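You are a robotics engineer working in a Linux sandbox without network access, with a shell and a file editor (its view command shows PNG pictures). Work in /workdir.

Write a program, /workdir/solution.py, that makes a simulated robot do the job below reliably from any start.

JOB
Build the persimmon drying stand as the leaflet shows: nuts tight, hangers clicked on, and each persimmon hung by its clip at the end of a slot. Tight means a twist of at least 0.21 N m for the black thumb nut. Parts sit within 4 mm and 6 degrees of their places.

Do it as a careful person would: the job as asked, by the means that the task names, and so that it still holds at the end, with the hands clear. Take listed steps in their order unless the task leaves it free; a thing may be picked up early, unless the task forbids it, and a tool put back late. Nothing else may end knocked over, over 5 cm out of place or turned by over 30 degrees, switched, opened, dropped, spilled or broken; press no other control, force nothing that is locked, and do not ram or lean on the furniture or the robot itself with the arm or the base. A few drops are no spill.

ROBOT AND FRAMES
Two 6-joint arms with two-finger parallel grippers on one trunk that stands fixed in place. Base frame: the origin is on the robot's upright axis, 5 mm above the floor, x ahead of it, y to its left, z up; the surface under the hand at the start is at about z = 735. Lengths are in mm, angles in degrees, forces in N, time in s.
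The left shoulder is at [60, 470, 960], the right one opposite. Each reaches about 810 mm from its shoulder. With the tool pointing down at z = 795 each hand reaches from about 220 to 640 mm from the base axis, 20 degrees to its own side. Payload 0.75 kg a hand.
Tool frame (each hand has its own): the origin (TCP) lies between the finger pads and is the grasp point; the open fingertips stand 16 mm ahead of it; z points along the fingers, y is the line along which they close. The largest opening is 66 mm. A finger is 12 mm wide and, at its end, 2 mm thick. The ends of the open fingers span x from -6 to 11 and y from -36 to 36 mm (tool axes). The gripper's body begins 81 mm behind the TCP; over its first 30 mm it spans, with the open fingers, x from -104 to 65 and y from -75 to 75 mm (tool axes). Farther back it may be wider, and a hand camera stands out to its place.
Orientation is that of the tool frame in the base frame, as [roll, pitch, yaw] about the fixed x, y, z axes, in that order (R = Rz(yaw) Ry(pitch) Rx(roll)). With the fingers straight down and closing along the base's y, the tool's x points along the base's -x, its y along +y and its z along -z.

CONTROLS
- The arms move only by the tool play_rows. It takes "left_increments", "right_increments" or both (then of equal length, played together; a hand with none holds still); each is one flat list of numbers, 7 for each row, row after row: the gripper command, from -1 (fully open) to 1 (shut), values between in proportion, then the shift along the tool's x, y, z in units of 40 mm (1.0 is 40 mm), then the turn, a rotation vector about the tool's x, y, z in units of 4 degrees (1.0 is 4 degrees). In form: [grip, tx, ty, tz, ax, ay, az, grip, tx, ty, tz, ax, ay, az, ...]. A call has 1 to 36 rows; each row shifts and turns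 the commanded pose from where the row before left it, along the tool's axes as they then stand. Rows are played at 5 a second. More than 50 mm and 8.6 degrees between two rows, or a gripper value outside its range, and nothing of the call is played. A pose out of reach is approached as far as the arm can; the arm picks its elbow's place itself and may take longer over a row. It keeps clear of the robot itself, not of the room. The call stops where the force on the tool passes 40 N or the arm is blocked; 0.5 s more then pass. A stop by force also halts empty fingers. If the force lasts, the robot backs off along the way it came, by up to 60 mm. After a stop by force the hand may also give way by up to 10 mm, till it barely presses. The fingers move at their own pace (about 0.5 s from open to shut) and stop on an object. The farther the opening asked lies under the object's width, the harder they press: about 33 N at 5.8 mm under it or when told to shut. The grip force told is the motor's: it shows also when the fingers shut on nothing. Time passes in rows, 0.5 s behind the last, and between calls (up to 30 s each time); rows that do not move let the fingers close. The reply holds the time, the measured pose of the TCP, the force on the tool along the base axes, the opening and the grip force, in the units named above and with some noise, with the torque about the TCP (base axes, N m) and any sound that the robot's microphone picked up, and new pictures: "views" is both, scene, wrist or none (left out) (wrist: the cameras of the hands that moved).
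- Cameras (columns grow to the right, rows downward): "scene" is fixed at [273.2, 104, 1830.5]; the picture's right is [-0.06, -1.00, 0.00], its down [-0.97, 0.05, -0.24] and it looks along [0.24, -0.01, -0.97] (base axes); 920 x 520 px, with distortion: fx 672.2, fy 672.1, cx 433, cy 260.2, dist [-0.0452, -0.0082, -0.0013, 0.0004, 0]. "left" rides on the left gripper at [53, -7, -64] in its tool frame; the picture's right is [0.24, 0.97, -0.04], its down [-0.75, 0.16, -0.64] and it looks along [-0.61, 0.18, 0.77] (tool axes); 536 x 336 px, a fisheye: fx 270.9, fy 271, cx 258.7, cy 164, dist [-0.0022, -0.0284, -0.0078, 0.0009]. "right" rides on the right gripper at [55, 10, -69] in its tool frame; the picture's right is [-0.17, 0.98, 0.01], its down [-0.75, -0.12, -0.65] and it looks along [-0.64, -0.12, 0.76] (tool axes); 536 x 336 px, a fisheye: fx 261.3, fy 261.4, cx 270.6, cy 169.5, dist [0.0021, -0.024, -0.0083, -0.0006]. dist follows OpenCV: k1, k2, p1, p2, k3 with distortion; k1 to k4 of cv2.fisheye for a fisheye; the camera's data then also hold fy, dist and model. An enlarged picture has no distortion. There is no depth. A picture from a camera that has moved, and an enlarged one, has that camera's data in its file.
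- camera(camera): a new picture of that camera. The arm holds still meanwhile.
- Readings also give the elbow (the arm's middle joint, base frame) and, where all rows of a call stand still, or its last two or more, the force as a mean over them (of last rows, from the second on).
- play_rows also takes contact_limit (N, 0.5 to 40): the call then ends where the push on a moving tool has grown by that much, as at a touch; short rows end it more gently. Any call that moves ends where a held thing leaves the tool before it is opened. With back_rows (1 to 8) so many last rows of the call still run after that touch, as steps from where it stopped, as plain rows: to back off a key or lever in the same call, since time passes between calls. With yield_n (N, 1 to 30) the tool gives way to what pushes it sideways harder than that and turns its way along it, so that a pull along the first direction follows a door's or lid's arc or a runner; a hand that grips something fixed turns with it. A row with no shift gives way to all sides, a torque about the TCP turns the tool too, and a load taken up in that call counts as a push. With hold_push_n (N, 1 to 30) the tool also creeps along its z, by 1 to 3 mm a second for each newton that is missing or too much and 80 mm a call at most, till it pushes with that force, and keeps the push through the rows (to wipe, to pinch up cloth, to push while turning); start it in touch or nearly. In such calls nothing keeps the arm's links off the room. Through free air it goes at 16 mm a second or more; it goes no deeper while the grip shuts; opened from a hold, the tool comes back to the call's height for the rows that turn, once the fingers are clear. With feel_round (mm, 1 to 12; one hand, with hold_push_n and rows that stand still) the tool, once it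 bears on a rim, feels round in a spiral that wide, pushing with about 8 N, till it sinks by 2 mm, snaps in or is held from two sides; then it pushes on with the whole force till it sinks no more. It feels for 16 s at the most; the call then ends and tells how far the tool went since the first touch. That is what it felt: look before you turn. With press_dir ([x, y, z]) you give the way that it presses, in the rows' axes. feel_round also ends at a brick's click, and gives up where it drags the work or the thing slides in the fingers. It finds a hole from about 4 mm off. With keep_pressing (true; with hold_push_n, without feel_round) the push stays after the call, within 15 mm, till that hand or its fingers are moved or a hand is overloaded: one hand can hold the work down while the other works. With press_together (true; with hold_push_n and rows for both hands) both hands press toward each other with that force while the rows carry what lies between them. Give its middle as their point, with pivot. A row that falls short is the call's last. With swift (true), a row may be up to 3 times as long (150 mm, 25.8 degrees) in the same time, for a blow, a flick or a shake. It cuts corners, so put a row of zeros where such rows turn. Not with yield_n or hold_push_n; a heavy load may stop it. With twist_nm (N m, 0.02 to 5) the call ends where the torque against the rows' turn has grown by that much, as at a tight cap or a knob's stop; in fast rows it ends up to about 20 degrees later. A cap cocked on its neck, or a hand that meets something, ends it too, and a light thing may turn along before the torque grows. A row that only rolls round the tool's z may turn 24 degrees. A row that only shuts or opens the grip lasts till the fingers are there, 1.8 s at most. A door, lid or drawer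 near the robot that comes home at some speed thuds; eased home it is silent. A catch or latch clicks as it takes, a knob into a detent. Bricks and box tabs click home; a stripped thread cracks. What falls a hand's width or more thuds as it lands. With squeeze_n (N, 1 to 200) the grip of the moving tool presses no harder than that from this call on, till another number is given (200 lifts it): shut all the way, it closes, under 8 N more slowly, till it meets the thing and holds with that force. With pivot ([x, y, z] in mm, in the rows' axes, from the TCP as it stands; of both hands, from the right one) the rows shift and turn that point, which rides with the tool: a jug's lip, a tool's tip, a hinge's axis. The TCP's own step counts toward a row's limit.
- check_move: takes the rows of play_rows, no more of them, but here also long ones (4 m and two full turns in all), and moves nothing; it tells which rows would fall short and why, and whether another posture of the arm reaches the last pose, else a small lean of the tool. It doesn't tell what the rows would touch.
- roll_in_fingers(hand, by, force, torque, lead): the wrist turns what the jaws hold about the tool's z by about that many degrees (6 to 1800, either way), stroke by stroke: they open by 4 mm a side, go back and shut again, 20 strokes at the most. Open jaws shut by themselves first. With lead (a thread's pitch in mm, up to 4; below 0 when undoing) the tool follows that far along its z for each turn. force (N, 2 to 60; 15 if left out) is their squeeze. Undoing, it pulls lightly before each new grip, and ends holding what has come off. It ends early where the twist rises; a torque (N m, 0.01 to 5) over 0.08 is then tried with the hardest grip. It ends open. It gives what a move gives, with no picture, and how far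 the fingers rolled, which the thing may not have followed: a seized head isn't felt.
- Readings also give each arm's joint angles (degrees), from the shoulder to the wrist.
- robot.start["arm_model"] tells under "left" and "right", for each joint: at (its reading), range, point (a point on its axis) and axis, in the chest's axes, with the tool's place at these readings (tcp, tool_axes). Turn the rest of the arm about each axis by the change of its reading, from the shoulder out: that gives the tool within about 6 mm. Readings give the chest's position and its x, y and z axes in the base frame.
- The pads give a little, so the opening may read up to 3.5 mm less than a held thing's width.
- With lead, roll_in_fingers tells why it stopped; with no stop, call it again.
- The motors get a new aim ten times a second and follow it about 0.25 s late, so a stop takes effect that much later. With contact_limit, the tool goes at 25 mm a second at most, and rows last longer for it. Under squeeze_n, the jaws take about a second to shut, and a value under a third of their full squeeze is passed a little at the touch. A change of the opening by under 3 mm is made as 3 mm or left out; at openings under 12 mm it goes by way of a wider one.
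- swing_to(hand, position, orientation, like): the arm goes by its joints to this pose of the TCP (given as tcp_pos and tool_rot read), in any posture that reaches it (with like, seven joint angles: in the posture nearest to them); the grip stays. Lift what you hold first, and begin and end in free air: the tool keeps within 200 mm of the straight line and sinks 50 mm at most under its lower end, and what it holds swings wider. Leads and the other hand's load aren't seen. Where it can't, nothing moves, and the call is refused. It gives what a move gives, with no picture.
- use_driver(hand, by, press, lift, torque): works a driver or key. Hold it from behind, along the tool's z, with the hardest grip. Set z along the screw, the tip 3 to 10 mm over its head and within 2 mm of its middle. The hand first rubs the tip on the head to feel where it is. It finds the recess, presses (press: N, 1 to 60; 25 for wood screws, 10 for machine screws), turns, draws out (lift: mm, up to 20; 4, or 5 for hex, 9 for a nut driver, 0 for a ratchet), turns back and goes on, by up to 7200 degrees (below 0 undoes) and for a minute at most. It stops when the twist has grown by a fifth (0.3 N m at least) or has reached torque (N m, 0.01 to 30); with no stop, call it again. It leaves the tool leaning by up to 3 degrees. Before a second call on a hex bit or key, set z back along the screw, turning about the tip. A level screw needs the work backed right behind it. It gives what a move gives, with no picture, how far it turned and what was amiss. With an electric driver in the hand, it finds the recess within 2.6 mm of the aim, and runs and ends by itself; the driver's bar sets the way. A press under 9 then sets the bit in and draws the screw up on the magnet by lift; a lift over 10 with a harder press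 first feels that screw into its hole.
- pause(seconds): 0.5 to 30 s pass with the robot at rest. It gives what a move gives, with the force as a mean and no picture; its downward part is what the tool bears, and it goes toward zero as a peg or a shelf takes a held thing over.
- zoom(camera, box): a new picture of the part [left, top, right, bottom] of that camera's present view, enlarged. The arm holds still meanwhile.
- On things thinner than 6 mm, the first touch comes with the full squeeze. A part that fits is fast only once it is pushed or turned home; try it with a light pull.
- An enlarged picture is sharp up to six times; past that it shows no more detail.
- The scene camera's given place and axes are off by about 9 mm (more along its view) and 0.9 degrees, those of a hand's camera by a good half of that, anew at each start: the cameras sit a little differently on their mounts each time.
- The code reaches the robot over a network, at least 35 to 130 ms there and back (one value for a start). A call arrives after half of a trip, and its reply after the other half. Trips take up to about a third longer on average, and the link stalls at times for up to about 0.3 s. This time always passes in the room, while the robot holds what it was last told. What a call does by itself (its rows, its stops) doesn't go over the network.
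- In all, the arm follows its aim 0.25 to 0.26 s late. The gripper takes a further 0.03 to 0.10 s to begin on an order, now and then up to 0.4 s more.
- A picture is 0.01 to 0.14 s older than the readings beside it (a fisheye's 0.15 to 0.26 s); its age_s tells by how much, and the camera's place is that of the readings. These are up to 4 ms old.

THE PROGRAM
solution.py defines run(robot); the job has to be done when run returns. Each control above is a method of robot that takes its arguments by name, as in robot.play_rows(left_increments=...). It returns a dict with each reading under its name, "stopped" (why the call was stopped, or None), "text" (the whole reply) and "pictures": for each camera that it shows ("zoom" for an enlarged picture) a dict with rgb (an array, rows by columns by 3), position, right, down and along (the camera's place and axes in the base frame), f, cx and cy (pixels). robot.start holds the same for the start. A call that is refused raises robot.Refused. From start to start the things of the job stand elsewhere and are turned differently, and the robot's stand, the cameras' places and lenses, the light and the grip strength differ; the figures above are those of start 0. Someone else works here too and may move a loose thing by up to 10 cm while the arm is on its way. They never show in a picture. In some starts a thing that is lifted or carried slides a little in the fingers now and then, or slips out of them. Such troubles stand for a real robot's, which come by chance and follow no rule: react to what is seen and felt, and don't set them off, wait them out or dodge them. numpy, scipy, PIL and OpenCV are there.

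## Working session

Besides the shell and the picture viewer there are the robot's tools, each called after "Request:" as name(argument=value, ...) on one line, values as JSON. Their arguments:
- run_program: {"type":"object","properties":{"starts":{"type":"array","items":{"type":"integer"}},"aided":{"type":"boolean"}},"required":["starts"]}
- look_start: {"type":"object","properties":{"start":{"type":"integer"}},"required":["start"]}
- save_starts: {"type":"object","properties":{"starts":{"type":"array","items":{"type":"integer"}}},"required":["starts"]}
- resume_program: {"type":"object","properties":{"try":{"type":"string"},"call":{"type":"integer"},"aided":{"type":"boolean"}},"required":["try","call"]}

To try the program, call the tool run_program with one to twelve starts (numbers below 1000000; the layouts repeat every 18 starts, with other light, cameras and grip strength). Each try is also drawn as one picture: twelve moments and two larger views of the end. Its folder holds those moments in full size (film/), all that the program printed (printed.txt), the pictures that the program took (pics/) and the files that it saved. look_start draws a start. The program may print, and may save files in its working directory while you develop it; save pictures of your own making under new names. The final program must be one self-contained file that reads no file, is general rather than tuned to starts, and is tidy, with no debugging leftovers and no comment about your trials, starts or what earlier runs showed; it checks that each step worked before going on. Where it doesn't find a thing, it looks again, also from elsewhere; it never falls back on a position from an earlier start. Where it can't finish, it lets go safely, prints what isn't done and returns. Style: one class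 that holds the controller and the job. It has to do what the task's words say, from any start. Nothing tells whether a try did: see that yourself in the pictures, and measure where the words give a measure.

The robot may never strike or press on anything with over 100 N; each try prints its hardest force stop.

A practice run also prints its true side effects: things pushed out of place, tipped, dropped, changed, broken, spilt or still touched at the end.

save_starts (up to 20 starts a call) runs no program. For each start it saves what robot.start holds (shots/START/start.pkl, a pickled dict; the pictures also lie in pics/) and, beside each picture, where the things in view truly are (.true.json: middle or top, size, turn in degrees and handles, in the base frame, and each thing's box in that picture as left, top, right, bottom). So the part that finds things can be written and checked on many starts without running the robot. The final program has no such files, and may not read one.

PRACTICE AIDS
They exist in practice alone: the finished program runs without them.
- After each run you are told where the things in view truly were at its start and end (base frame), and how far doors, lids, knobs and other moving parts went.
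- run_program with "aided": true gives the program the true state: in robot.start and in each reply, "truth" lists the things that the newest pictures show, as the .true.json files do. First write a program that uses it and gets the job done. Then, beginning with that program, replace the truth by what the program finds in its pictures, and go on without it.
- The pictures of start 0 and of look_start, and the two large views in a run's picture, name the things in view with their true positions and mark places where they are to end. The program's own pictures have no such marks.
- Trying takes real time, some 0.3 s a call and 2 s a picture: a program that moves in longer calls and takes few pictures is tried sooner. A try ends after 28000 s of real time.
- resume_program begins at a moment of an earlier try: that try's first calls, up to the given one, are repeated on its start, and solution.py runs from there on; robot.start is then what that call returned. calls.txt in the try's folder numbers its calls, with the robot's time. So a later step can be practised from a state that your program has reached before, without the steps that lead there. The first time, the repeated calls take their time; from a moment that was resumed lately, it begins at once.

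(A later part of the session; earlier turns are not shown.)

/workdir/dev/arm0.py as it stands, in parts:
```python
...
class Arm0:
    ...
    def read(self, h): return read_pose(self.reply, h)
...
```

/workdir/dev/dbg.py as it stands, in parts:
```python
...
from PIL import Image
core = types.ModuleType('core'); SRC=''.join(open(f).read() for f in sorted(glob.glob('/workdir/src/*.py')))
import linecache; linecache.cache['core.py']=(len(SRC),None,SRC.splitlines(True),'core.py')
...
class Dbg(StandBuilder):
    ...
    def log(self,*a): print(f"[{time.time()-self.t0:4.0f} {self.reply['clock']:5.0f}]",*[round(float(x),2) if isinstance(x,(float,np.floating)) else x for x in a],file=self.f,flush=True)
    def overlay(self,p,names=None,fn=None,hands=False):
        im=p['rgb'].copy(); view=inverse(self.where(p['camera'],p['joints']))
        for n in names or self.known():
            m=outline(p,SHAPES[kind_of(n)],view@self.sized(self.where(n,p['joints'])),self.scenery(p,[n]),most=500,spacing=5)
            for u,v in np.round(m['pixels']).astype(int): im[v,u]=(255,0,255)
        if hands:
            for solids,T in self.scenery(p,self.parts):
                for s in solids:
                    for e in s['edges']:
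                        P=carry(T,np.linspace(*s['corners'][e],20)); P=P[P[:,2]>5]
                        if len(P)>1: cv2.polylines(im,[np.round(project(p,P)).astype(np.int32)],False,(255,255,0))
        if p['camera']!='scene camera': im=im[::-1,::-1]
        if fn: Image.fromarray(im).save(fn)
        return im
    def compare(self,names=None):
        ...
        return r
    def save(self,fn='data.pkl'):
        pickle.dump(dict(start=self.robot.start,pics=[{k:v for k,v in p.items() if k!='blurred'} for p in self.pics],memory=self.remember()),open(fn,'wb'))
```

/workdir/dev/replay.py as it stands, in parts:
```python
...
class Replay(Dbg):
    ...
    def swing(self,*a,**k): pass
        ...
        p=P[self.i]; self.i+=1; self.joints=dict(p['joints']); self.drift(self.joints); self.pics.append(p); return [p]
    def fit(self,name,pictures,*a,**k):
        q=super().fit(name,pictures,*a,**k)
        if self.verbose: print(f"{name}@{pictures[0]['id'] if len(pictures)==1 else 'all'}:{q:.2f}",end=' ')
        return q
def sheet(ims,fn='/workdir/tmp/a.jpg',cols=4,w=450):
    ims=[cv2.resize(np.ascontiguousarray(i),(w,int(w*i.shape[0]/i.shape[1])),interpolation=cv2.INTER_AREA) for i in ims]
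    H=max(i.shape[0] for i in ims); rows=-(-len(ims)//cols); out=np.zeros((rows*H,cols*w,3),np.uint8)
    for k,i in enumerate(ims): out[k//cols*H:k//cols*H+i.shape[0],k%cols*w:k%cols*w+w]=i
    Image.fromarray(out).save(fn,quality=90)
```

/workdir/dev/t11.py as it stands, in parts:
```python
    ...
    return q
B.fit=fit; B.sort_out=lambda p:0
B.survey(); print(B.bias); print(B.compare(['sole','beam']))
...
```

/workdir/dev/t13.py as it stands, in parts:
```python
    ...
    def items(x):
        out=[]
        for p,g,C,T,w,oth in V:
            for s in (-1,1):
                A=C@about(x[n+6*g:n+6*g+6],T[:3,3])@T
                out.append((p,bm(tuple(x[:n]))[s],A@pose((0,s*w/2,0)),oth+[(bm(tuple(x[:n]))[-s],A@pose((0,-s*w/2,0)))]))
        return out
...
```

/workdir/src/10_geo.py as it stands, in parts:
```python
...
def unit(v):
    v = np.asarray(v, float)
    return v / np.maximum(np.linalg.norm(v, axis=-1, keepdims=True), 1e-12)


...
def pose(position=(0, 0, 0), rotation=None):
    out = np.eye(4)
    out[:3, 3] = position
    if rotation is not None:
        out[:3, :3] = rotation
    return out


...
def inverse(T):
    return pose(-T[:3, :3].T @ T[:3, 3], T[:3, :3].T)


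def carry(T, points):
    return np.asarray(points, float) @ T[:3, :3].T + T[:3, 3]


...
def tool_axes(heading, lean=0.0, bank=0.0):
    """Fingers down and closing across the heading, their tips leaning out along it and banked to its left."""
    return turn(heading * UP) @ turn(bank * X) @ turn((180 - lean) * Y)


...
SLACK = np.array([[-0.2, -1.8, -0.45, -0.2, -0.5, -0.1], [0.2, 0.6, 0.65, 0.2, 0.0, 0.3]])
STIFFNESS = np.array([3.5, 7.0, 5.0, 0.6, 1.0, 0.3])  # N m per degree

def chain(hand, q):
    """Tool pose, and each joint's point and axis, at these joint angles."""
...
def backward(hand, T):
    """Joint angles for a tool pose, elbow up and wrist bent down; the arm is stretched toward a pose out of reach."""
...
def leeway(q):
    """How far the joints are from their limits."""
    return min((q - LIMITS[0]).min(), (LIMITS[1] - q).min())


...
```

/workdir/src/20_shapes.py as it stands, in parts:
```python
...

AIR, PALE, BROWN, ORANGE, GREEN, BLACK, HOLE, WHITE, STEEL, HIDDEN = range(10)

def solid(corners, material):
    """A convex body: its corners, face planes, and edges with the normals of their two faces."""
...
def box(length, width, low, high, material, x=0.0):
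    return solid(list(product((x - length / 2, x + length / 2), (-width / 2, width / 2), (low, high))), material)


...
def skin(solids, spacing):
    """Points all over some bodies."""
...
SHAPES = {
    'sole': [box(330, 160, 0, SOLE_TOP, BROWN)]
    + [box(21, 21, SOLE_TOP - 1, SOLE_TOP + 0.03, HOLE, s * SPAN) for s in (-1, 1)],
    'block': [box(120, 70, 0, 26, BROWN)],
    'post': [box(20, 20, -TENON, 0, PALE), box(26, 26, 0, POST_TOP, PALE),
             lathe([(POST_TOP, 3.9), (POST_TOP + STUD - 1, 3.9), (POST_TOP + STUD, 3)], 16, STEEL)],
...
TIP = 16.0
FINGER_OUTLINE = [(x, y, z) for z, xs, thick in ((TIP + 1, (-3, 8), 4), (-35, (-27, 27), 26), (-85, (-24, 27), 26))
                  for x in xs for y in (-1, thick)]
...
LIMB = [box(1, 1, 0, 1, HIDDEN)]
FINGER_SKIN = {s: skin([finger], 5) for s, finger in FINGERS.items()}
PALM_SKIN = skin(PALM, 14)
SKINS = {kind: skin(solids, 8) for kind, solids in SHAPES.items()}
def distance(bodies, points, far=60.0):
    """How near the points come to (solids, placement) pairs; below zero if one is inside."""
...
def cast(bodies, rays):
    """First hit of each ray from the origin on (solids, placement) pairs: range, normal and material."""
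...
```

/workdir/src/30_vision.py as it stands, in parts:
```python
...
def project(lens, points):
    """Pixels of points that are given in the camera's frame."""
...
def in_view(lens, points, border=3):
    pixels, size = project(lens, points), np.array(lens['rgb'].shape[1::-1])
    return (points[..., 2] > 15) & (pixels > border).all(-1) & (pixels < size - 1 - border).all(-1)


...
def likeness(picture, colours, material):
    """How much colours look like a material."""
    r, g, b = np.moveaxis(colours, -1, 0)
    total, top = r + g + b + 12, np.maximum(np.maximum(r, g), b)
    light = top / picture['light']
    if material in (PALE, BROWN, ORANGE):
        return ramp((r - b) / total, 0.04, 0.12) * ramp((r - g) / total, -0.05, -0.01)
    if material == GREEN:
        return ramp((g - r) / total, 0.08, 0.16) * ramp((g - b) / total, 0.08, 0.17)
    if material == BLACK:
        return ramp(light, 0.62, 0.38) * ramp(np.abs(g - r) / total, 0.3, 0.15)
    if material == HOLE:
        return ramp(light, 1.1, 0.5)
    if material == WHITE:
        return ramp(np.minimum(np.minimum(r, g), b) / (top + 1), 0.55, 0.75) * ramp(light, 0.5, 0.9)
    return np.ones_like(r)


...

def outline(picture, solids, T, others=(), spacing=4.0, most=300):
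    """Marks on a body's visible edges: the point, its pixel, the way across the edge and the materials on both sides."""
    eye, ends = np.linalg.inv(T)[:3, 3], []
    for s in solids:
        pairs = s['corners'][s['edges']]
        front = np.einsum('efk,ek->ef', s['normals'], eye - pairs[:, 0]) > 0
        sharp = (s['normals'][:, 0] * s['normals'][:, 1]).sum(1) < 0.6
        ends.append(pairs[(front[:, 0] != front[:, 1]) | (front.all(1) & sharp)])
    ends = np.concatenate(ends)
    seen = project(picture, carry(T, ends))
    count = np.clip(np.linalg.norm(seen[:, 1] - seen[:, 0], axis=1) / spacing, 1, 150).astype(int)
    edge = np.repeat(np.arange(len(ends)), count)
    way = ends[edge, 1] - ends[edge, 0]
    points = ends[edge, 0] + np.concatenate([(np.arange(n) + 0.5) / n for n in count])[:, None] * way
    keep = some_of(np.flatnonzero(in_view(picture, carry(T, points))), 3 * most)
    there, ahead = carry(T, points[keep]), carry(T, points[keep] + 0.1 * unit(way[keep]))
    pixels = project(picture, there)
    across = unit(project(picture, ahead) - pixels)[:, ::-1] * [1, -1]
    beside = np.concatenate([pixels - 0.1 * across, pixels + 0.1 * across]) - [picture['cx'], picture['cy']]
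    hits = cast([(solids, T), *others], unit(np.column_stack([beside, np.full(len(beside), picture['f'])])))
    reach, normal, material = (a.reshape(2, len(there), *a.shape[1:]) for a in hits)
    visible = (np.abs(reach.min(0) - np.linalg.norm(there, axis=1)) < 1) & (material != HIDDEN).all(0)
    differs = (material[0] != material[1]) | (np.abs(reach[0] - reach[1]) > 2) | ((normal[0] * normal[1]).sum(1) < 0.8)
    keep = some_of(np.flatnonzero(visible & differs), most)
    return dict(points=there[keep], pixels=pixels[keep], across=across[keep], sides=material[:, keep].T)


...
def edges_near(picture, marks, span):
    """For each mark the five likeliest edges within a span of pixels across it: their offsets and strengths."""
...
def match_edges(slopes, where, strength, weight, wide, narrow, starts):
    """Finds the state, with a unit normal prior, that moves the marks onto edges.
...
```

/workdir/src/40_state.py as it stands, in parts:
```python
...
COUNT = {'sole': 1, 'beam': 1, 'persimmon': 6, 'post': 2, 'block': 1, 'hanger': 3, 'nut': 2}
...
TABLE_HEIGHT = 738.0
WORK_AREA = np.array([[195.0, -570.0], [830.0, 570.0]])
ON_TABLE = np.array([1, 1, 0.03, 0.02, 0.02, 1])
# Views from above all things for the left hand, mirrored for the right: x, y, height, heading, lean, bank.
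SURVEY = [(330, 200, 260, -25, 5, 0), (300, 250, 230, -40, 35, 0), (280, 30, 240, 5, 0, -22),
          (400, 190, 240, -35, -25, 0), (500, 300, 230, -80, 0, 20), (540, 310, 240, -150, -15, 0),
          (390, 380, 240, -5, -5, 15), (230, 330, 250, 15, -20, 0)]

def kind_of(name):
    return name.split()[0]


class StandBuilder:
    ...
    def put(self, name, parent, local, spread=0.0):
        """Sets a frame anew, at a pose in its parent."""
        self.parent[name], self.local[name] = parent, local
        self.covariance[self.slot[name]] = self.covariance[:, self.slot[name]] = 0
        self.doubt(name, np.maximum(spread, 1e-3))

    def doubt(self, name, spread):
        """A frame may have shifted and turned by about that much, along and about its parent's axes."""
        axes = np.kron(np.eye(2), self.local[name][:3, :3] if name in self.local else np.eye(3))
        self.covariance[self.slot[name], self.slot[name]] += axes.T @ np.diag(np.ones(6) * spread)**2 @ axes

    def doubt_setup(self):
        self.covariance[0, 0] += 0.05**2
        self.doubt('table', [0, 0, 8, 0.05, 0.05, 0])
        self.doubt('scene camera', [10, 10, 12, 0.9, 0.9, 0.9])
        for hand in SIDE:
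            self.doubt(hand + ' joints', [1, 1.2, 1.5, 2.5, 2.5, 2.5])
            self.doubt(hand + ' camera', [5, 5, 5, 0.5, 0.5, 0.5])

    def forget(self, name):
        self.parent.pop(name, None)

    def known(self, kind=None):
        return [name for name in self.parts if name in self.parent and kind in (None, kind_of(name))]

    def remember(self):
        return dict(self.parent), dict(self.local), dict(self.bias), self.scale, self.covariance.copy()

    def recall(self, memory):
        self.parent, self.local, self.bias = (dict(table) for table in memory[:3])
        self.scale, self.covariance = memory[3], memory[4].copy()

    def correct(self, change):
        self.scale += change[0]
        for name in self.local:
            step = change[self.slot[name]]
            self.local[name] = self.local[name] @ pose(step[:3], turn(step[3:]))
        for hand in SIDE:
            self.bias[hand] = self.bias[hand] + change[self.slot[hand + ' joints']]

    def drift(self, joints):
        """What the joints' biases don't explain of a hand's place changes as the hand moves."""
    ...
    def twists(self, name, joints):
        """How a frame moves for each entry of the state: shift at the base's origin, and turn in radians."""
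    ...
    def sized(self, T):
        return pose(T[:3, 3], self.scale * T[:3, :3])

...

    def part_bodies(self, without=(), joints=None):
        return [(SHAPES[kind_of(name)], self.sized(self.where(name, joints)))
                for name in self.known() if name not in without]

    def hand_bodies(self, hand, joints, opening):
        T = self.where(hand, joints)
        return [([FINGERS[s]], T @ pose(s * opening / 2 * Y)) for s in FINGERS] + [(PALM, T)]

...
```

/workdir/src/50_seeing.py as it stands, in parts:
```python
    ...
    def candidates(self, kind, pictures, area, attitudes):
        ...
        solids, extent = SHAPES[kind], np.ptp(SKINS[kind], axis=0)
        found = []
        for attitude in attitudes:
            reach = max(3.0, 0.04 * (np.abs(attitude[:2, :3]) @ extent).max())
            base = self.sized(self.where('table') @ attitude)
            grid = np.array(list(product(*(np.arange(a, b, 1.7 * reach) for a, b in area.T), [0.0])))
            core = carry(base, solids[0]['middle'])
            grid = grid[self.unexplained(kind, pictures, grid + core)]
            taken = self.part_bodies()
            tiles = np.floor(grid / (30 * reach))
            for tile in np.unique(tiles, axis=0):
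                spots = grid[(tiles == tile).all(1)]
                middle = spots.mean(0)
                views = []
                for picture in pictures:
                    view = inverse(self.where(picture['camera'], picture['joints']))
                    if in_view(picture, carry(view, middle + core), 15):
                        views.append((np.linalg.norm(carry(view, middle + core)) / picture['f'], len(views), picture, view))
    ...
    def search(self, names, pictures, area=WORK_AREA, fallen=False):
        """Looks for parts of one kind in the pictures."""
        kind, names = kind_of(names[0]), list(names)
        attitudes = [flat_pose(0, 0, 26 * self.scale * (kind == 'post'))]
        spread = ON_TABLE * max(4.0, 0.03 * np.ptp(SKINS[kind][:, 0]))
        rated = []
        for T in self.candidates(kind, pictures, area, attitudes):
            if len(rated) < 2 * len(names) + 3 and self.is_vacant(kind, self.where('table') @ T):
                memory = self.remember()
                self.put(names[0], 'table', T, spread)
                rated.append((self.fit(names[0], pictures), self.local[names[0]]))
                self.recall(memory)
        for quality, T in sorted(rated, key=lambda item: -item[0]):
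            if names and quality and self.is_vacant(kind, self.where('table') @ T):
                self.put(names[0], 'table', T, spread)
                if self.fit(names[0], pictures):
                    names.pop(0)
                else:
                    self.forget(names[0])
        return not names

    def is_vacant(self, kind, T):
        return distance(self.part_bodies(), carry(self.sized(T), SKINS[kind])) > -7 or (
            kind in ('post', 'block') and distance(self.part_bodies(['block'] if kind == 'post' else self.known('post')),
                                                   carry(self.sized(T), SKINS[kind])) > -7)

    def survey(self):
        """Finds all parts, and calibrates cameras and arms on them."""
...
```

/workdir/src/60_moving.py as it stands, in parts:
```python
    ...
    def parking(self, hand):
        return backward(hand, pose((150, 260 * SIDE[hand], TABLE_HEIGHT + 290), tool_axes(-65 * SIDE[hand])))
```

View /workdir/tmp/a.jpg

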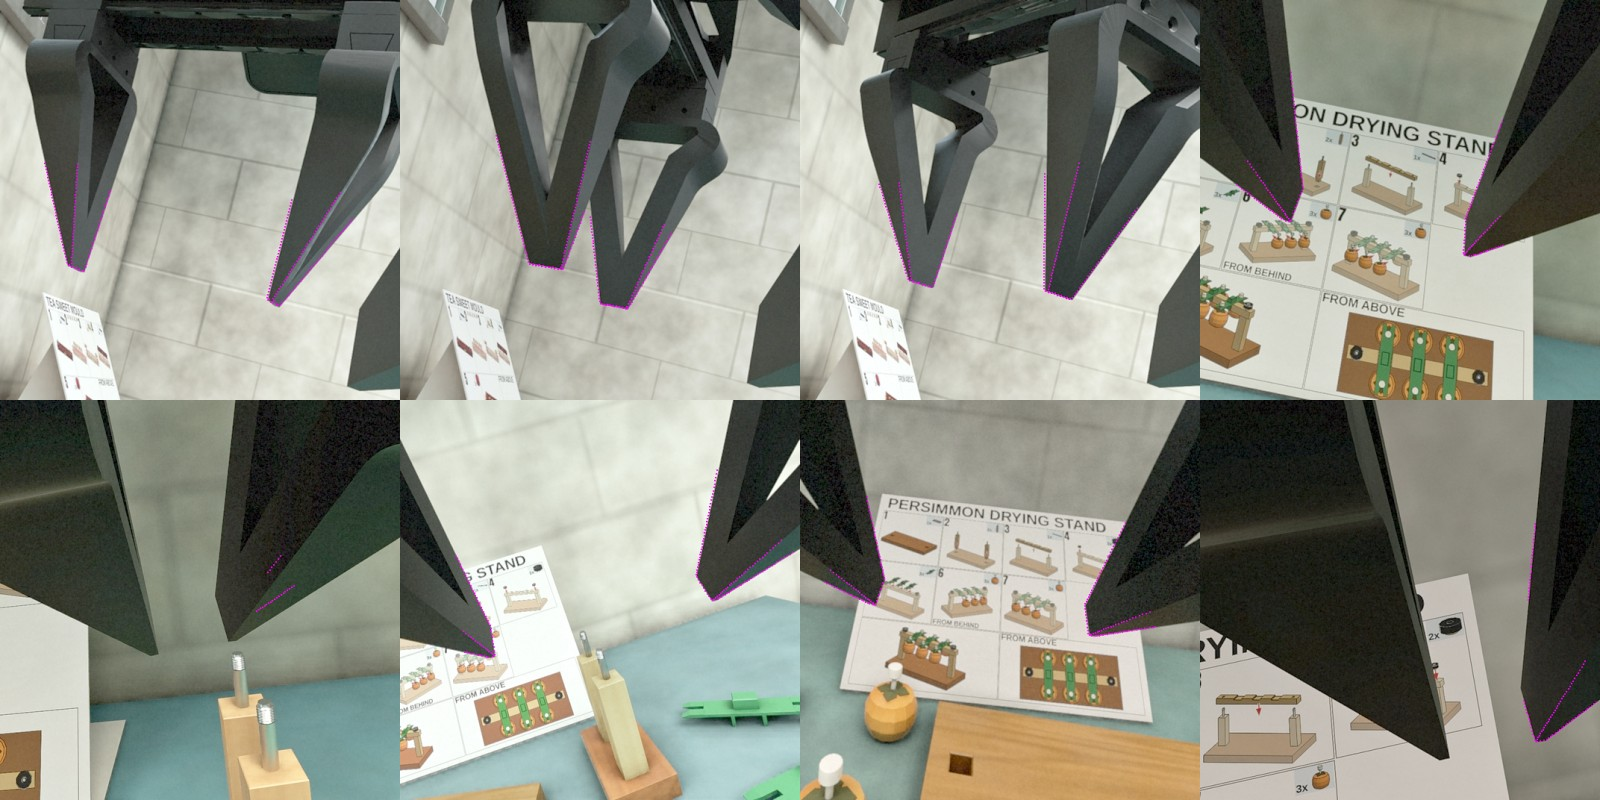

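```bash
cd /workdir && cat > tools/ed.py <<'E'
"""Tiny editing helpers for src/*.py"""
import glob,re
def _files(): return sorted(glob.glob('/workdir/src/*.py'))
def rep(a,b):
    hits=[f for f in _files() if a in open(f).read()]
    assert len(hits)==1 and open(hits[0]).read().count(a)==1,('match',a[:60],hits)
    s=open(hits[0]).read(); open(hits[0],'w').write(s.replace(a,b))
def fn(text,name=None):
    """replace the function/method with that name by text ('' deletes)"""
    text=text.strip('\n'); name=name or re.search(r'def (\w+)',text).group(1); n=0
    for f in _files():
        L=open(f).read().split('\n')
        for i,l in enumerate(L):
            m=re.match(r'( {0,4})def %s\('%name,l)
            if m:
                ind=len(m.group(1)); j=i+1
                while j<len(L) and (not L[j].strip() or len(L[j])-len(L[j].lstrip())>ind): j+=1
                if text:
                    while not L[j-1].strip(): j-=1
                L[i:j]=text.split('\n') if text else ([] if j<len(L) else ['']); open(f,'w').write('\n'.join(L)); n+=1; break
    assert n==1,(name,n)
E
cat > /tmp/e.py <<'E'
import sys; sys.path.insert(0,'/workdir/tools')
from ed import *
rep("WHITE, STEEL, HIDDEN = range(10)","WHITE, STEEL, FINGER, HIDDEN = range(11)")
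s=open('/workdir/src/20_shapes.py').read()
a=s.index('FINGER_OUTLINE = '); b=s.index('LIMB = ')
s=s[:a]+'''# Cross-sections of a finger in the tool's frame: z, and the ranges of x and of y outward from half the opening.
SECTIONS = [(TIP, (-1.5, 8.5), (-0.1, 1.5)), (-18, (-14.3, 15), (3.4, 16.7)), (-33, (-21, 35), (5, 25)),
            (-46, (-21, 35), (6, 26)), (-85, (-18, 22), (8, 28))]
FINGERS = {s: [solid([(x, s * y, z) for z, xs, ys in sections for x in xs for y in ys], material)
               for sections, material in ((SECTIONS[:2], FINGER), (SECTIONS[1:], HIDDEN))] for s in (-1, 1)}
PALM = [box(64, 150, -115, -81, HIDDEN), box(70, 80, -215, -115, HIDDEN), box(72, 50, -150, -81, HIDDEN, -70)]
BRACKET = [box(38, 52, -100, -60, HIDDEN, 50)]
'''+s[b:]
open('/workdir/src/20_shapes.py','w').write(s)
rep("{s: skin([finger], 5) for s, finger in FINGERS.items()}","{s: skin(finger, 6) for s, finger in FINGERS.items()}")
rep("skin(PALM, 14)","skin(PALM + BRACKET, 14)")
rep("STIFFNESS = np.array([3.5, 7.0, 5.0, 0.6, 1.0, 0.3])","STIFFNESS = np.array([2.9, 4.6, 4.0, 1.5, 2.0, 0.5])")
rep("    if material == HOLE:\n","    if material in (HOLE, FINGER):\n")
rep("""    visible = (np.abs(reach.min(0) - np.linalg.norm(there, axis=1)) < 1) & (material != HIDDEN).all(0)
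""","""    if solids[0]['material'] == FINGER:
        material[material < FINGER] = AIR
    visible = (np.abs(reach.min(0) - np.linalg.norm(there, axis=1)) < 1) & (material != HIDDEN).all(0)
    visible &= ~((material == FINGER).any(0) & (material == BLACK).any(0))
""")
fn('''
    def bodies(self, names, moment=None):
        """The solids of parts and hands with their placements, now or at the moment of a picture."""
        out = []
        for name in names:
            T = self.where(name, moment and moment['joints'])
            if name in SIDE:
                opening = moment['openings'][name] if moment else self.opening(name)
                out += [(FINGERS[s], T @ pose(s * opening / 2 * Y)) for s in FINGERS]
            else:
                out.append((SHAPES[kind_of(name)], self.sized(T)))
        return out
''','part_bodies')
fn('','hand_bodies')
fn('''
    def scenery(self, picture):
        """All that may hide something in a picture, in its camera's frame."""
        joints, bodies = picture['joints'], self.bodies([*self.known(), *SIDE], picture)
        for hand in SIDE:
            bodies.append((PALM if picture['camera'] == hand + ' camera' else PALM + BRACKET, self.where(hand, joints)))
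            points = chain(hand, joints[hand] + self.bias[hand])[1]
            for a, b in zip(points[1:3], points[2:4]):
                across = 85 * unit(np.cross(b - a, UP))
                bodies.append((LIMB, pose(a, np.column_stack([across, np.cross(unit(b - a), across), b - a]))))
        view = inverse(self.where(picture['camera'], joints))
        return [(solids, view @ T) for solids, T in bodies]
''')
fn('''
    def snap(self, camera, points, margin=10.0):
        """An enlarged picture of these points, in a list that is empty if they are out of view."""
        lens = self.lenses[camera]
        size = np.array(lens['rgb'].shape[1::-1])
        points = carry(inverse(self.where(camera + ' camera')), np.atleast_2d(points))
        points = points[in_view(lens, points) & (unit(points)[:, 2] > 0.7)]
        if not len(points):
            return []
        pixels = project(lens, points)
        border = np.clip(margin * lens['f'] / np.linalg.norm(points, axis=1, keepdims=True), 12, 45)
        low, high = (pixels - border).min(0), (pixels + border).max(0)
        grow = np.maximum(size[1] / 5 - (high - low), 0) / 2
        corners = [int(v) for v in (*np.maximum(low - grow, 0), *np.minimum(high + grow, size - 1))]
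        picture = dict(self.robot.zoom(camera=camera, box=corners)['pictures']['zoom'])
        picture.update(camera=camera + ' camera', joints=dict(self.joints),
                       openings={hand: self.opening(hand) for hand in SIDE},
                       light=max(np.percentile(picture['rgb'][::4, ::4].max(-1), 80), 90))
        self.drift(self.joints)
        return [picture]
''')
fn('''
    def measure(self, names, picture, root, within, shrink):
        """Yields the marks of each body: how the whitened state moves them, the edges near them and their weights."""
        joints, scenery = picture['joints'], self.scenery(picture)
        camera, sway = self.where(picture['camera'], joints), self.twists(picture['camera'], joints)
        for name in names:
            for solids, T in self.bodies([name], picture):
                marks = outline(picture, solids, inverse(camera) @ T, scenery, most=100 + 200 // len(names))
                points, count = marks['points'], len(marks['points'])
                if count < 12:
                    continue
                depth, density = points[:, 2:], picture['f'] / points[:, 2]
                slope = np.column_stack([marks['across'], -(marks['across'] * points[:, :2] / depth).sum(1)])
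                slope, points = density[:, None] * slope @ camera[:3, :3].T, carry(camera, points)
                slopes = np.hstack([slope, np.cross(points, slope)]) @ (self.twists(name, joints) - sway)
                slopes[:, 0] = (slope * (points - T[:3, 3])).sum(1) / self.scale * (name not in SIDE)
                slopes = slopes @ root
                noise = np.maximum(0.7, (0.2 if name in SIDE else 0.35) * density)
                span = np.percentile(np.minimum(3 * np.linalg.norm(slopes, axis=1), within * density), 80)
                span = max(min(span, 130) * shrink, 4 * np.median(noise))
                where, strength = edges_near(picture, marks, span)
                yield dict(slopes=slopes, where=where, strength=strength, weight=np.full(count, min(0.3, 25 / count)),
                           wide=np.maximum(span / 3, noise), narrow=np.maximum(span / 12 * (shrink > 0), noise),
                           border=marks['sides'][:, 0] != marks['sides'][:, 1])
''')
fn('''
    def fit(self, names, pictures, within=80.0, least=0.5):
        """Fits the edges of parts or fingers to pictures, and updates the filter if they fit. Gives how well, or 0."""
        memory = self.remember()
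        root = np.linalg.cholesky(self.covariance + 1e-10 * np.eye(len(self.covariance)))
        moved = np.zeros(len(root))
        for shrink in (1, 0.35, 0.12, 0) if within > 5 else (1, 0):
            found = [m for picture in pictures for m in self.measure(names, picture, root, within, shrink)]
            if not found:
                self.recall(memory)
                return 0
            m = {key: np.concatenate([one[key] for one in found]) for key in found[0]}
            effect = m['slopes'] * (np.sqrt(m['weight']) / m['narrow'])[:, None]
            sizes, axes = np.linalg.eigh(effect.T @ effect)
            axes = axes[:, sizes >= min(0.003, sizes[-1])]
            starts = self.random.normal(size=(30 if shrink == 1 and within > 5 else 1, axes.shape[1]))
            starts[0] = moved @ axes
            state, information, met = match_edges(m['slopes'] @ axes, m['where'] + (m['slopes'] @ moved)[:, None],
                                                  m['strength'], m['weight'], m['wide'], m['narrow'], starts)
            self.correct(root @ (axes @ state - moved))
            moved = axes @ state
        weight = m['weight'] * np.where(m['border'], 1, 0.2)
        quality = met @ weight / (weight.sum() + 0.5)
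        if quality < least or moved @ moved > 30 + len(state):
            self.recall(memory)
            return 0
        gained = root @ axes
        self.covariance -= gained @ (np.eye(len(state)) - np.linalg.inv(information)) @ gained.T
        self.covariance = (self.covariance + self.covariance.T) / 2
        return quality
''')
rep("hits = cast([(solids, T), *others], unit(","hits = cast(scenery or [(solids, T)], unit(")
rep("def outline(picture, solids, T, others=(), spacing=4.0, most=300):","def outline(picture, solids, T, scenery=None, spacing=3.0, most=300):")
rep("            taken = self.part_bodies()\n","")
rep("rated.append((self.fit(names[0], pictures), self.local[names[0]]))","rated.append((self.fit(names[:1], pictures), self.local[names[0]]))")
rep("                if self.fit(names[0], pictures):","                if self.fit(names[:1], pictures):")
fn('''
    def is_vacant(self, kind, T):
        others = [name for name in self.known() if {kind, kind_of(name)} != {'post', 'block'}]
        core = SHAPES[kind][0]['middle']
        return distance(self.bodies(others), carry(self.sized(T), core + 0.7 * (SKINS[kind] - core))) > 0
''')
fn('''
    def overview(self):
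        """Pictures of the whole work area by the scene camera, with the hands out of its way."""
        for hand in SIDE:
            self.swing(hand, [self.parking(hand)])
        xs, ys = np.linspace(*WORK_AREA[:, 0], 3), np.linspace(*WORK_AREA[:, 1], 4)
        areas = [WORK_AREA] + [np.array([xs[i:i + 2], ys[j:j + 2]]).T for i, j in product(range(2), range(3))]
        return [picture for area in areas
                for picture in self.snap('scene', list(product(*np.linspace(*area, 9).T, [TABLE_HEIGHT])), 50)]

    def survey(self):
        """Finds all parts, and calibrates cameras and arms on them."""
        pictures = self.overview()
        self.search_missing(pictures)
        for hand, side in SIDE.items():
            for i, (x, y, height, heading, lean, bank) in enumerate(SURVEY):
                view = pose((x, side * y, TABLE_HEIGHT + height), tool_axes(side * heading, lean, side * bank))
                self.swing(hand, [backward(hand, view)])
                if i < 2:
                    pictures += self.snap(hand, carry(self.where(hand), [(0, -33, 8), (0, 33, 8)]), 20)
                    self.fit([hand], pictures[-1:])
                pictures += self.snap(hand, list(product(*np.linspace(*WORK_AREA, 20).T, [TABLE_HEIGHT])))
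                self.fit(self.known(), pictures[-1:])
            self.swing(hand, [self.parking(hand)])
        self.sort_out(pictures)
''','survey')
fn('''
    def search_missing(self, pictures):
        for kind in COUNT:
            missing = [name for name in self.parts if kind_of(name) == kind and name not in self.parent]
            if missing:
                self.search(missing, pictures)

    def sort_out(self, pictures):
        """Fits everything afresh to all pictures at once, and replaces the finds that they don't bear out."""
        self.doubt_setup()
        for hand in SIDE:
            self.put(hand, None, np.eye(4))
        for name in self.known():
            self.doubt(name, 10 * ON_TABLE)
        self.fit([*self.known(), *SIDE], pictures, within=5)
        self.covariance *= 4
        for name in self.known():
            memory = self.remember()
            confirmed = self.fit([name], pictures, within=3)
            self.recall(memory)
            if not confirmed:
                self.forget(name)
        self.search_missing(pictures)
''','sort_out')
s=open('/workdir/src/40_state.py').read()
a=s.index('SURVEY = '); b=s.index('def kind_of')
s=s[:a]+'''SURVEY = [(400, 170, 240, -35, 25, 0), (430, 340, 250, -10, 0, 0), (350, 330, 250, 0, 35, 0),
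          (370, 20, 230, 0, 15, -28), (400, 200, 240, 55, 0, 0), (440, 260, 230, -30, -25, 0),
          (520, 250, 240, -85, 10, 20), (500, 330, 240, -150, -5, 0)]


'''+s[b:]
open('/workdir/src/40_state.py','w').write(s)
d=open('/workdir/dev/dbg.py').read()
d=d.replace("self.scenery(p,[n])","self.scenery(p)").replace("self.scenery(p,self.parts)","self.scenery(p)[len(self.known()):]")
d=d.replace("    def save(","""    def fit(self,names,pictures,*a,**k):
        q=super().fit(names,pictures,*a,**k)
        if not self.quiet: print(f"{names[0] if len(names)==1 else len(names)}@{','.join(str(p['id'])+p['camera'][0] for p in pictures) if len(pictures)<5 else 'all'}:{q:.2f}",end=' ',file=self.f)
        return q
    def search(self,names,pictures,*a,**k):
        t=time.time(); r=super().search(names,pictures,*a,**k)
        if not self.quiet: self.log('search',names[0],r,time.time()-t)
        return r
    def save(""")
open('/workdir/dev/dbg.py','w').write(d)
d=open('/workdir/dev/replay.py').read()
a=d.index('    def fit(');b=d.index('def sheet'); open('/workdir/dev/replay.py','w').write(d[:a]+d[b:])
E
python3 /tmp/e.py; cat > solution.py <<'E'
import sys; sys.path.insert(0,'/workdir/dev')
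from dbg import *
import traceback
def run(robot):
    B=Dbg(robot); B.keep=True
    try:
        B.survey()
        B.log('scale',B.scale,'table',B.where('table')[2,3],B.bias)
        E=np.array([e for n,e in B.compare() if e is not None]); B.log('RESULT missing',[n for n in B.parts if n not in B.parent],'mean',E.mean(0),'dev',np.abs(E-E.mean(0)).max(0))
    except Exception: B.log(traceback.format_exc())
    B.save()
E
cd dev; python3 -c "
from dbg import *
for x,y,hh,a,l,b in SURVEY:
    q=backward('left',pose((x,y,738+hh),tool_axes(a,l,b))); print(q,leeway(q))
"
```

```text
[-42.89   4.88 103.53   4.56  46.89 -10.28] 34.88643465070135
[-19.36   7.55  94.33   0.    78.12  -9.36] 41.87937327202421
[-38.6  -21.61 132.96  30.82  44.29 -56.3 ] 17.036542868942377
[-54.3   19.18  87.34  -4.65  42.23 -55.49] 30.234889467289342
[-38.45  15.81  84.67   0.    79.52 -93.45] 40.483763030751064
[-29.1   34.61  59.96   0.41 110.43   0.96] 9.573815569718022
[-26.13  16.43  86.66   1.79  54.7   59.89] 42.69756098976955
[-19.29  18.96  80.11   3.88  77.69 129.99] 38.00785642950669
```

Request:
run_program(starts=[0,2,16,15], aided=true)

```text
start 0: the program ran to its end; ended at 97 s after 47 calls; force stops 0; side effects: none; picture: runs/011_start0/film.png
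truly, at the start (base frame, mm): drying stand sole middle [538.0, 56.0, 749.0], turned -84.0 degrees; notched beam middle [398.0, 50.0, 747.0], turned -79.0 degrees; stand post middle [573.0, -191.0, 823.0], turned 97.0 degrees; stand post middle [639.0, -182.0, 823.0], turned -85.0 degrees; peeled persimmon middle [311.0, 169.0, 775.0], turned -62.0 degrees; peeled persimmon middle [465.0, 280.0, 775.0], turned -94.0 degrees; peeled persimmon middle [555.0, 303.0, 775.0], turned -99.0 degrees; peeled persimmon middle [331.0, 339.0, 775.0], turned -117.0 degrees; peeled persimmon middle [441.0, 408.0, 775.0], turned -70.0 degrees; peeled persimmon middle [609.0, 424.0, 775.0], turned -100.0 degrees; black thumb nut middle [454.0, -174.0, 744.0], turned -118.0 degrees; black thumb nut middle [499.0, -218.0, 744.0], turned -41.0 degrees; green fruit hanger middle [366.0, -255.0, 753.0], turned 0.0 degrees; green fruit hanger middle [557.0, -324.0, 753.0], turned 21.0 degrees; green fruit hanger middle [666.0, -331.0, 753.0], turned -20.0 degrees
truly, at the end (base frame, mm): drying stand sole middle [538.0, 56.0, 749.0], turned -84.0 degrees; notched beam middle [398.0, 50.0, 747.0], turned -79.0 degrees; stand post middle [573.0, -191.0, 823.0], turned 97.0 degrees; stand post middle [639.0, -182.0, 823.0], turned -85.0 degrees; peeled persimmon middle [311.0, 169.0, 775.0], turned -62.0 degrees; peeled persimmon middle [465.0, 280.0, 775.0], turned -94.0 degrees; peeled persimmon middle [555.0, 303.0, 775.0], turned -99.0 degrees; peeled persimmon middle [331.0, 339.0, 775.0], turned -117.0 degrees; peeled persimmon middle [441.0, 408.0, 775.0], turned -70.0 degrees; peeled persimmon middle [609.0, 424.0, 775.0], turned -100.0 degrees; black thumb nut middle [454.0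, -174.0, 744.0], turned -118.0 degrees; black thumb nut middle [499.0, -218.0, 744.0], turned -41.0 degrees; green fruit hanger middle [366.0, -255.0, 753.0], turned 0.0 degrees; green fruit hanger middle [557.0, -324.0, 753.0], turned 21.0 degrees; green fruit hanger middle [666.0, -331.0, 753.0], turned -20.0 degrees

start 2: the program ran to its end; ended at 98 s after 47 calls; force stops 0; side effects: none; picture: runs/011_start2/film.png
truly, at the start (base frame, mm): drying stand sole middle [594.0, 92.0, 746.0], turned -101.0 degrees; notched beam middle [395.0, 34.0, 744.0], turned -84.0 degrees; stand post middle [625.0, -180.0, 815.0], turned 98.0 degrees; stand post middle [687.0, -170.0, 815.0], turned 98.0 degrees; peeled persimmon middle [412.0, 307.0, 770.0], turned -105.0 degrees; peeled persimmon middle [486.0, 338.0, 770.0], turned -83.0 degrees; peeled persimmon middle [636.0, 320.0, 770.0], turned -98.0 degrees; peeled persimmon middle [274.0, 381.0, 770.0], turned -64.0 degrees; peeled persimmon middle [433.0, 407.0, 770.0], turned -104.0 degrees; peeled persimmon middle [492.0, 446.0, 770.0], turned -89.0 degrees; black thumb nut middle [524.0, -205.0, 741.0], turned -96.0 degrees; black thumb nut middle [543.0, -132.0, 741.0], turned -92.0 degrees; green fruit hanger middle [480.0, -374.0, 749.0], turned 9.0 degrees; green fruit hanger middle [572.0, -333.0, 749.0], turned 11.0 degrees; green fruit hanger middle [678.0, -328.0, 749.0], turned -23.0 degrees
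truly, at the end (base frame, mm): drying stand sole middle [594.0, 92.0, 746.0], turned -101.0 degrees; notched beam middle [395.0, 34.0, 744.0], turned -84.0 degrees; stand post middle [625.0, -180.0, 815.0], turned 98.0 degrees; stand post middle [687.0, -170.0, 815.0], turned 98.0 degrees; peeled persimmon middle [412.0, 307.0, 770.0], turned -105.0 degrees; peeled persimmon middle [486.0, 338.0, 770.0], turned -83.0 degrees; peeled persimmon middle [636.0, 320.0, 770.0], turned -98.0 degrees; peeled persimmon middle [274.0, 381.0, 770.0], turned -64.0 degrees; peeled persimmon middle [433.0, 407.0, 770.0], turned -104.0 degrees; peeled persimmon middle [492.0, 446.0, 770.0], turned -89.0 degrees; black thumb nut middle [524.0, -205.0, 741.0], turned -96.0 degrees; black thumb nut middle [543.0, -132.0, 741.0], turned -92.0 degrees; green fruit hanger middle [480.0, -374.0, 749.0], turned 9.0 degrees; green fruit hanger middle [572.0, -333.0, 749.0], turned 11.0 degrees; green fruit hanger middle [678.0, -328.0, 749.0], turned -23.0 degrees

start 16: the program ran to its end; ended at 96 s after 47 calls; force stops 0; side effects: none; picture: runs/011_start16/film.png
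truly, at the start (base frame, mm): drying stand sole middle [566.0, -1.0, 760.0], turned -97.0 degrees; notched beam middle [425.0, 5.0, 757.0], turned -90.0 degrees; stand post middle [538.0, -249.0, 833.0], turned 87.0 degrees; stand post middle [604.0, -252.0, 833.0], turned 176.0 degrees; peeled persimmon middle [363.0, 212.0, 786.0], turned -127.0 degrees; peeled persimmon middle [523.0, 241.0, 786.0], turned -82.0 degrees; peeled persimmon middle [651.0, 213.0, 786.0], turned -101.0 degrees; peeled persimmon middle [471.0, 313.0, 786.0], turned -67.0 degrees; peeled persimmon middle [558.0, 339.0, 786.0], turned -84.0 degrees; peeled persimmon middle [658.0, 359.0, 786.0], turned -93.0 degrees; black thumb nut middle [404.0, -214.0, 754.0], turned -59.0 degrees; black thumb nut middle [351.0, -148.0, 754.0], turned -112.0 degrees; green fruit hanger middle [417.0, -389.0, 763.0], turned 0.0 degrees; green fruit hanger middle [503.0, -394.0, 763.0], turned 1.0 degrees; green fruit hanger middle [593.0, -416.0, 763.0], turned 4.0 degrees; post block middle [571.0, -251.0, 760.0], turned -93.0 degrees
truly, at the end (base frame, mm): drying stand sole middle [566.0, -1.0, 760.0], turned -97.0 degrees; notched beam middle [425.0, 5.0, 757.0], turned -90.0 degrees; stand post middle [538.0, -249.0, 833.0], turned 87.0 degrees; stand post middle [604.0, -252.0, 833.0], turned 176.0 degrees; peeled persimmon middle [363.0, 212.0, 786.0], turned -127.0 degrees; peeled persimmon middle [523.0, 241.0, 786.0], turned -82.0 degrees; peeled persimmon middle [651.0, 213.0, 786.0], turned -101.0 degrees; peeled persimmon middle [471.0, 313.0, 786.0], turned -67.0 degrees; peeled persimmon middle [558.0, 339.0, 786.0], turned -84.0 degrees; peeled persimmon middle [658.0, 359.0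, 786.0], turned -93.0 degrees; black thumb nut middle [404.0, -214.0, 754.0], turned -59.0 degrees; black thumb nut middle [351.0, -148.0, 754.0], turned -112.0 degrees; green fruit hanger middle [417.0, -389.0, 763.0], turned 0.0 degrees; green fruit hanger middle [503.0, -394.0, 763.0], turned 1.0 degrees; green fruit hanger middle [593.0, -416.0, 763.0], turned 4.0 degrees

start 15: the program ran to its end; ended at 96 s after 47 calls; force stops 0; side effects: none; picture: runs/011_start15/film.png
truly, at the start (base frame, mm): drying stand sole middle [591.0, 102.0, 746.0], turned -95.0 degrees; notched beam middle [446.0, 111.0, 744.0], turned -84.0 degrees; stand post middle [543.0, -181.0, 811.0], turned 87.0 degrees; stand post middle [602.0, -184.0, 811.0], turned 87.0 degrees; peeled persimmon middle [319.0, 213.0, 769.0], turned -79.0 degrees; peeled persimmon middle [528.0, 311.0, 769.0], turned -97.0 degrees; peeled persimmon middle [599.0, 300.0, 769.0], turned -102.0 degrees; peeled persimmon middle [306.0, 367.0, 769.0], turned -103.0 degrees; peeled persimmon middle [508.0, 388.0, 769.0], turned -89.0 degrees; peeled persimmon middle [612.0, 443.0, 769.0], turned -104.0 degrees; black thumb nut middle [373.0, -106.0, 741.0], turned -58.0 degrees; black thumb nut middle [433.0, -122.0, 741.0], turned -66.0 degrees; green fruit hanger middle [475.0, -366.0, 749.0], turned -14.0 degrees; green fruit hanger middle [584.0, -354.0, 749.0], turned 32.0 degrees; green fruit hanger middle [737.0, -210.0, 749.0], turned 19.0 degrees; post block middle [572.0, -183.0, 746.0], turned -93.0 degrees
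truly, at the end (base frame, mm): drying stand sole middle [591.0, 102.0, 746.0], turned -95.0 degrees; notched beam middle [446.0, 111.0, 744.0], turned -84.0 degrees; stand post middle [543.0, -181.0, 811.0], turned 87.0 degrees; stand post middle [602.0, -184.0, 811.0], turned 87.0 degrees; peeled persimmon middle [319.0, 213.0, 769.0], turned -79.0 degrees; peeled persimmon middle [528.0, 311.0, 769.0], turned -97.0 degrees; peeled persimmon middle [599.0, 300.0, 769.0], turned -102.0 degrees; peeled persimmon middle [306.0, 367.0, 769.0], turned -103.0 degrees; peeled persimmon middle [508.0, 388.0, 769.0], turned -89.0 degrees; peeled persimmon middle [612.0, 443.0, 769.0], turned -104.0 degrees; black thumb nut middle [373.0, -106.0, 741.0], turned -58.0 degrees; black thumb nut middle [433.0, -122.0, 741.0], turned -66.0 degrees; green fruit hanger middle [475.0, -366.0, 749.0], turned -14.0 degrees; green fruit hanger middle [584.0, -354.0, 749.0], turned 32.0 degrees; green fruit hanger middle [737.0, -210.0, 749.0], turned 19.0 degrees
```

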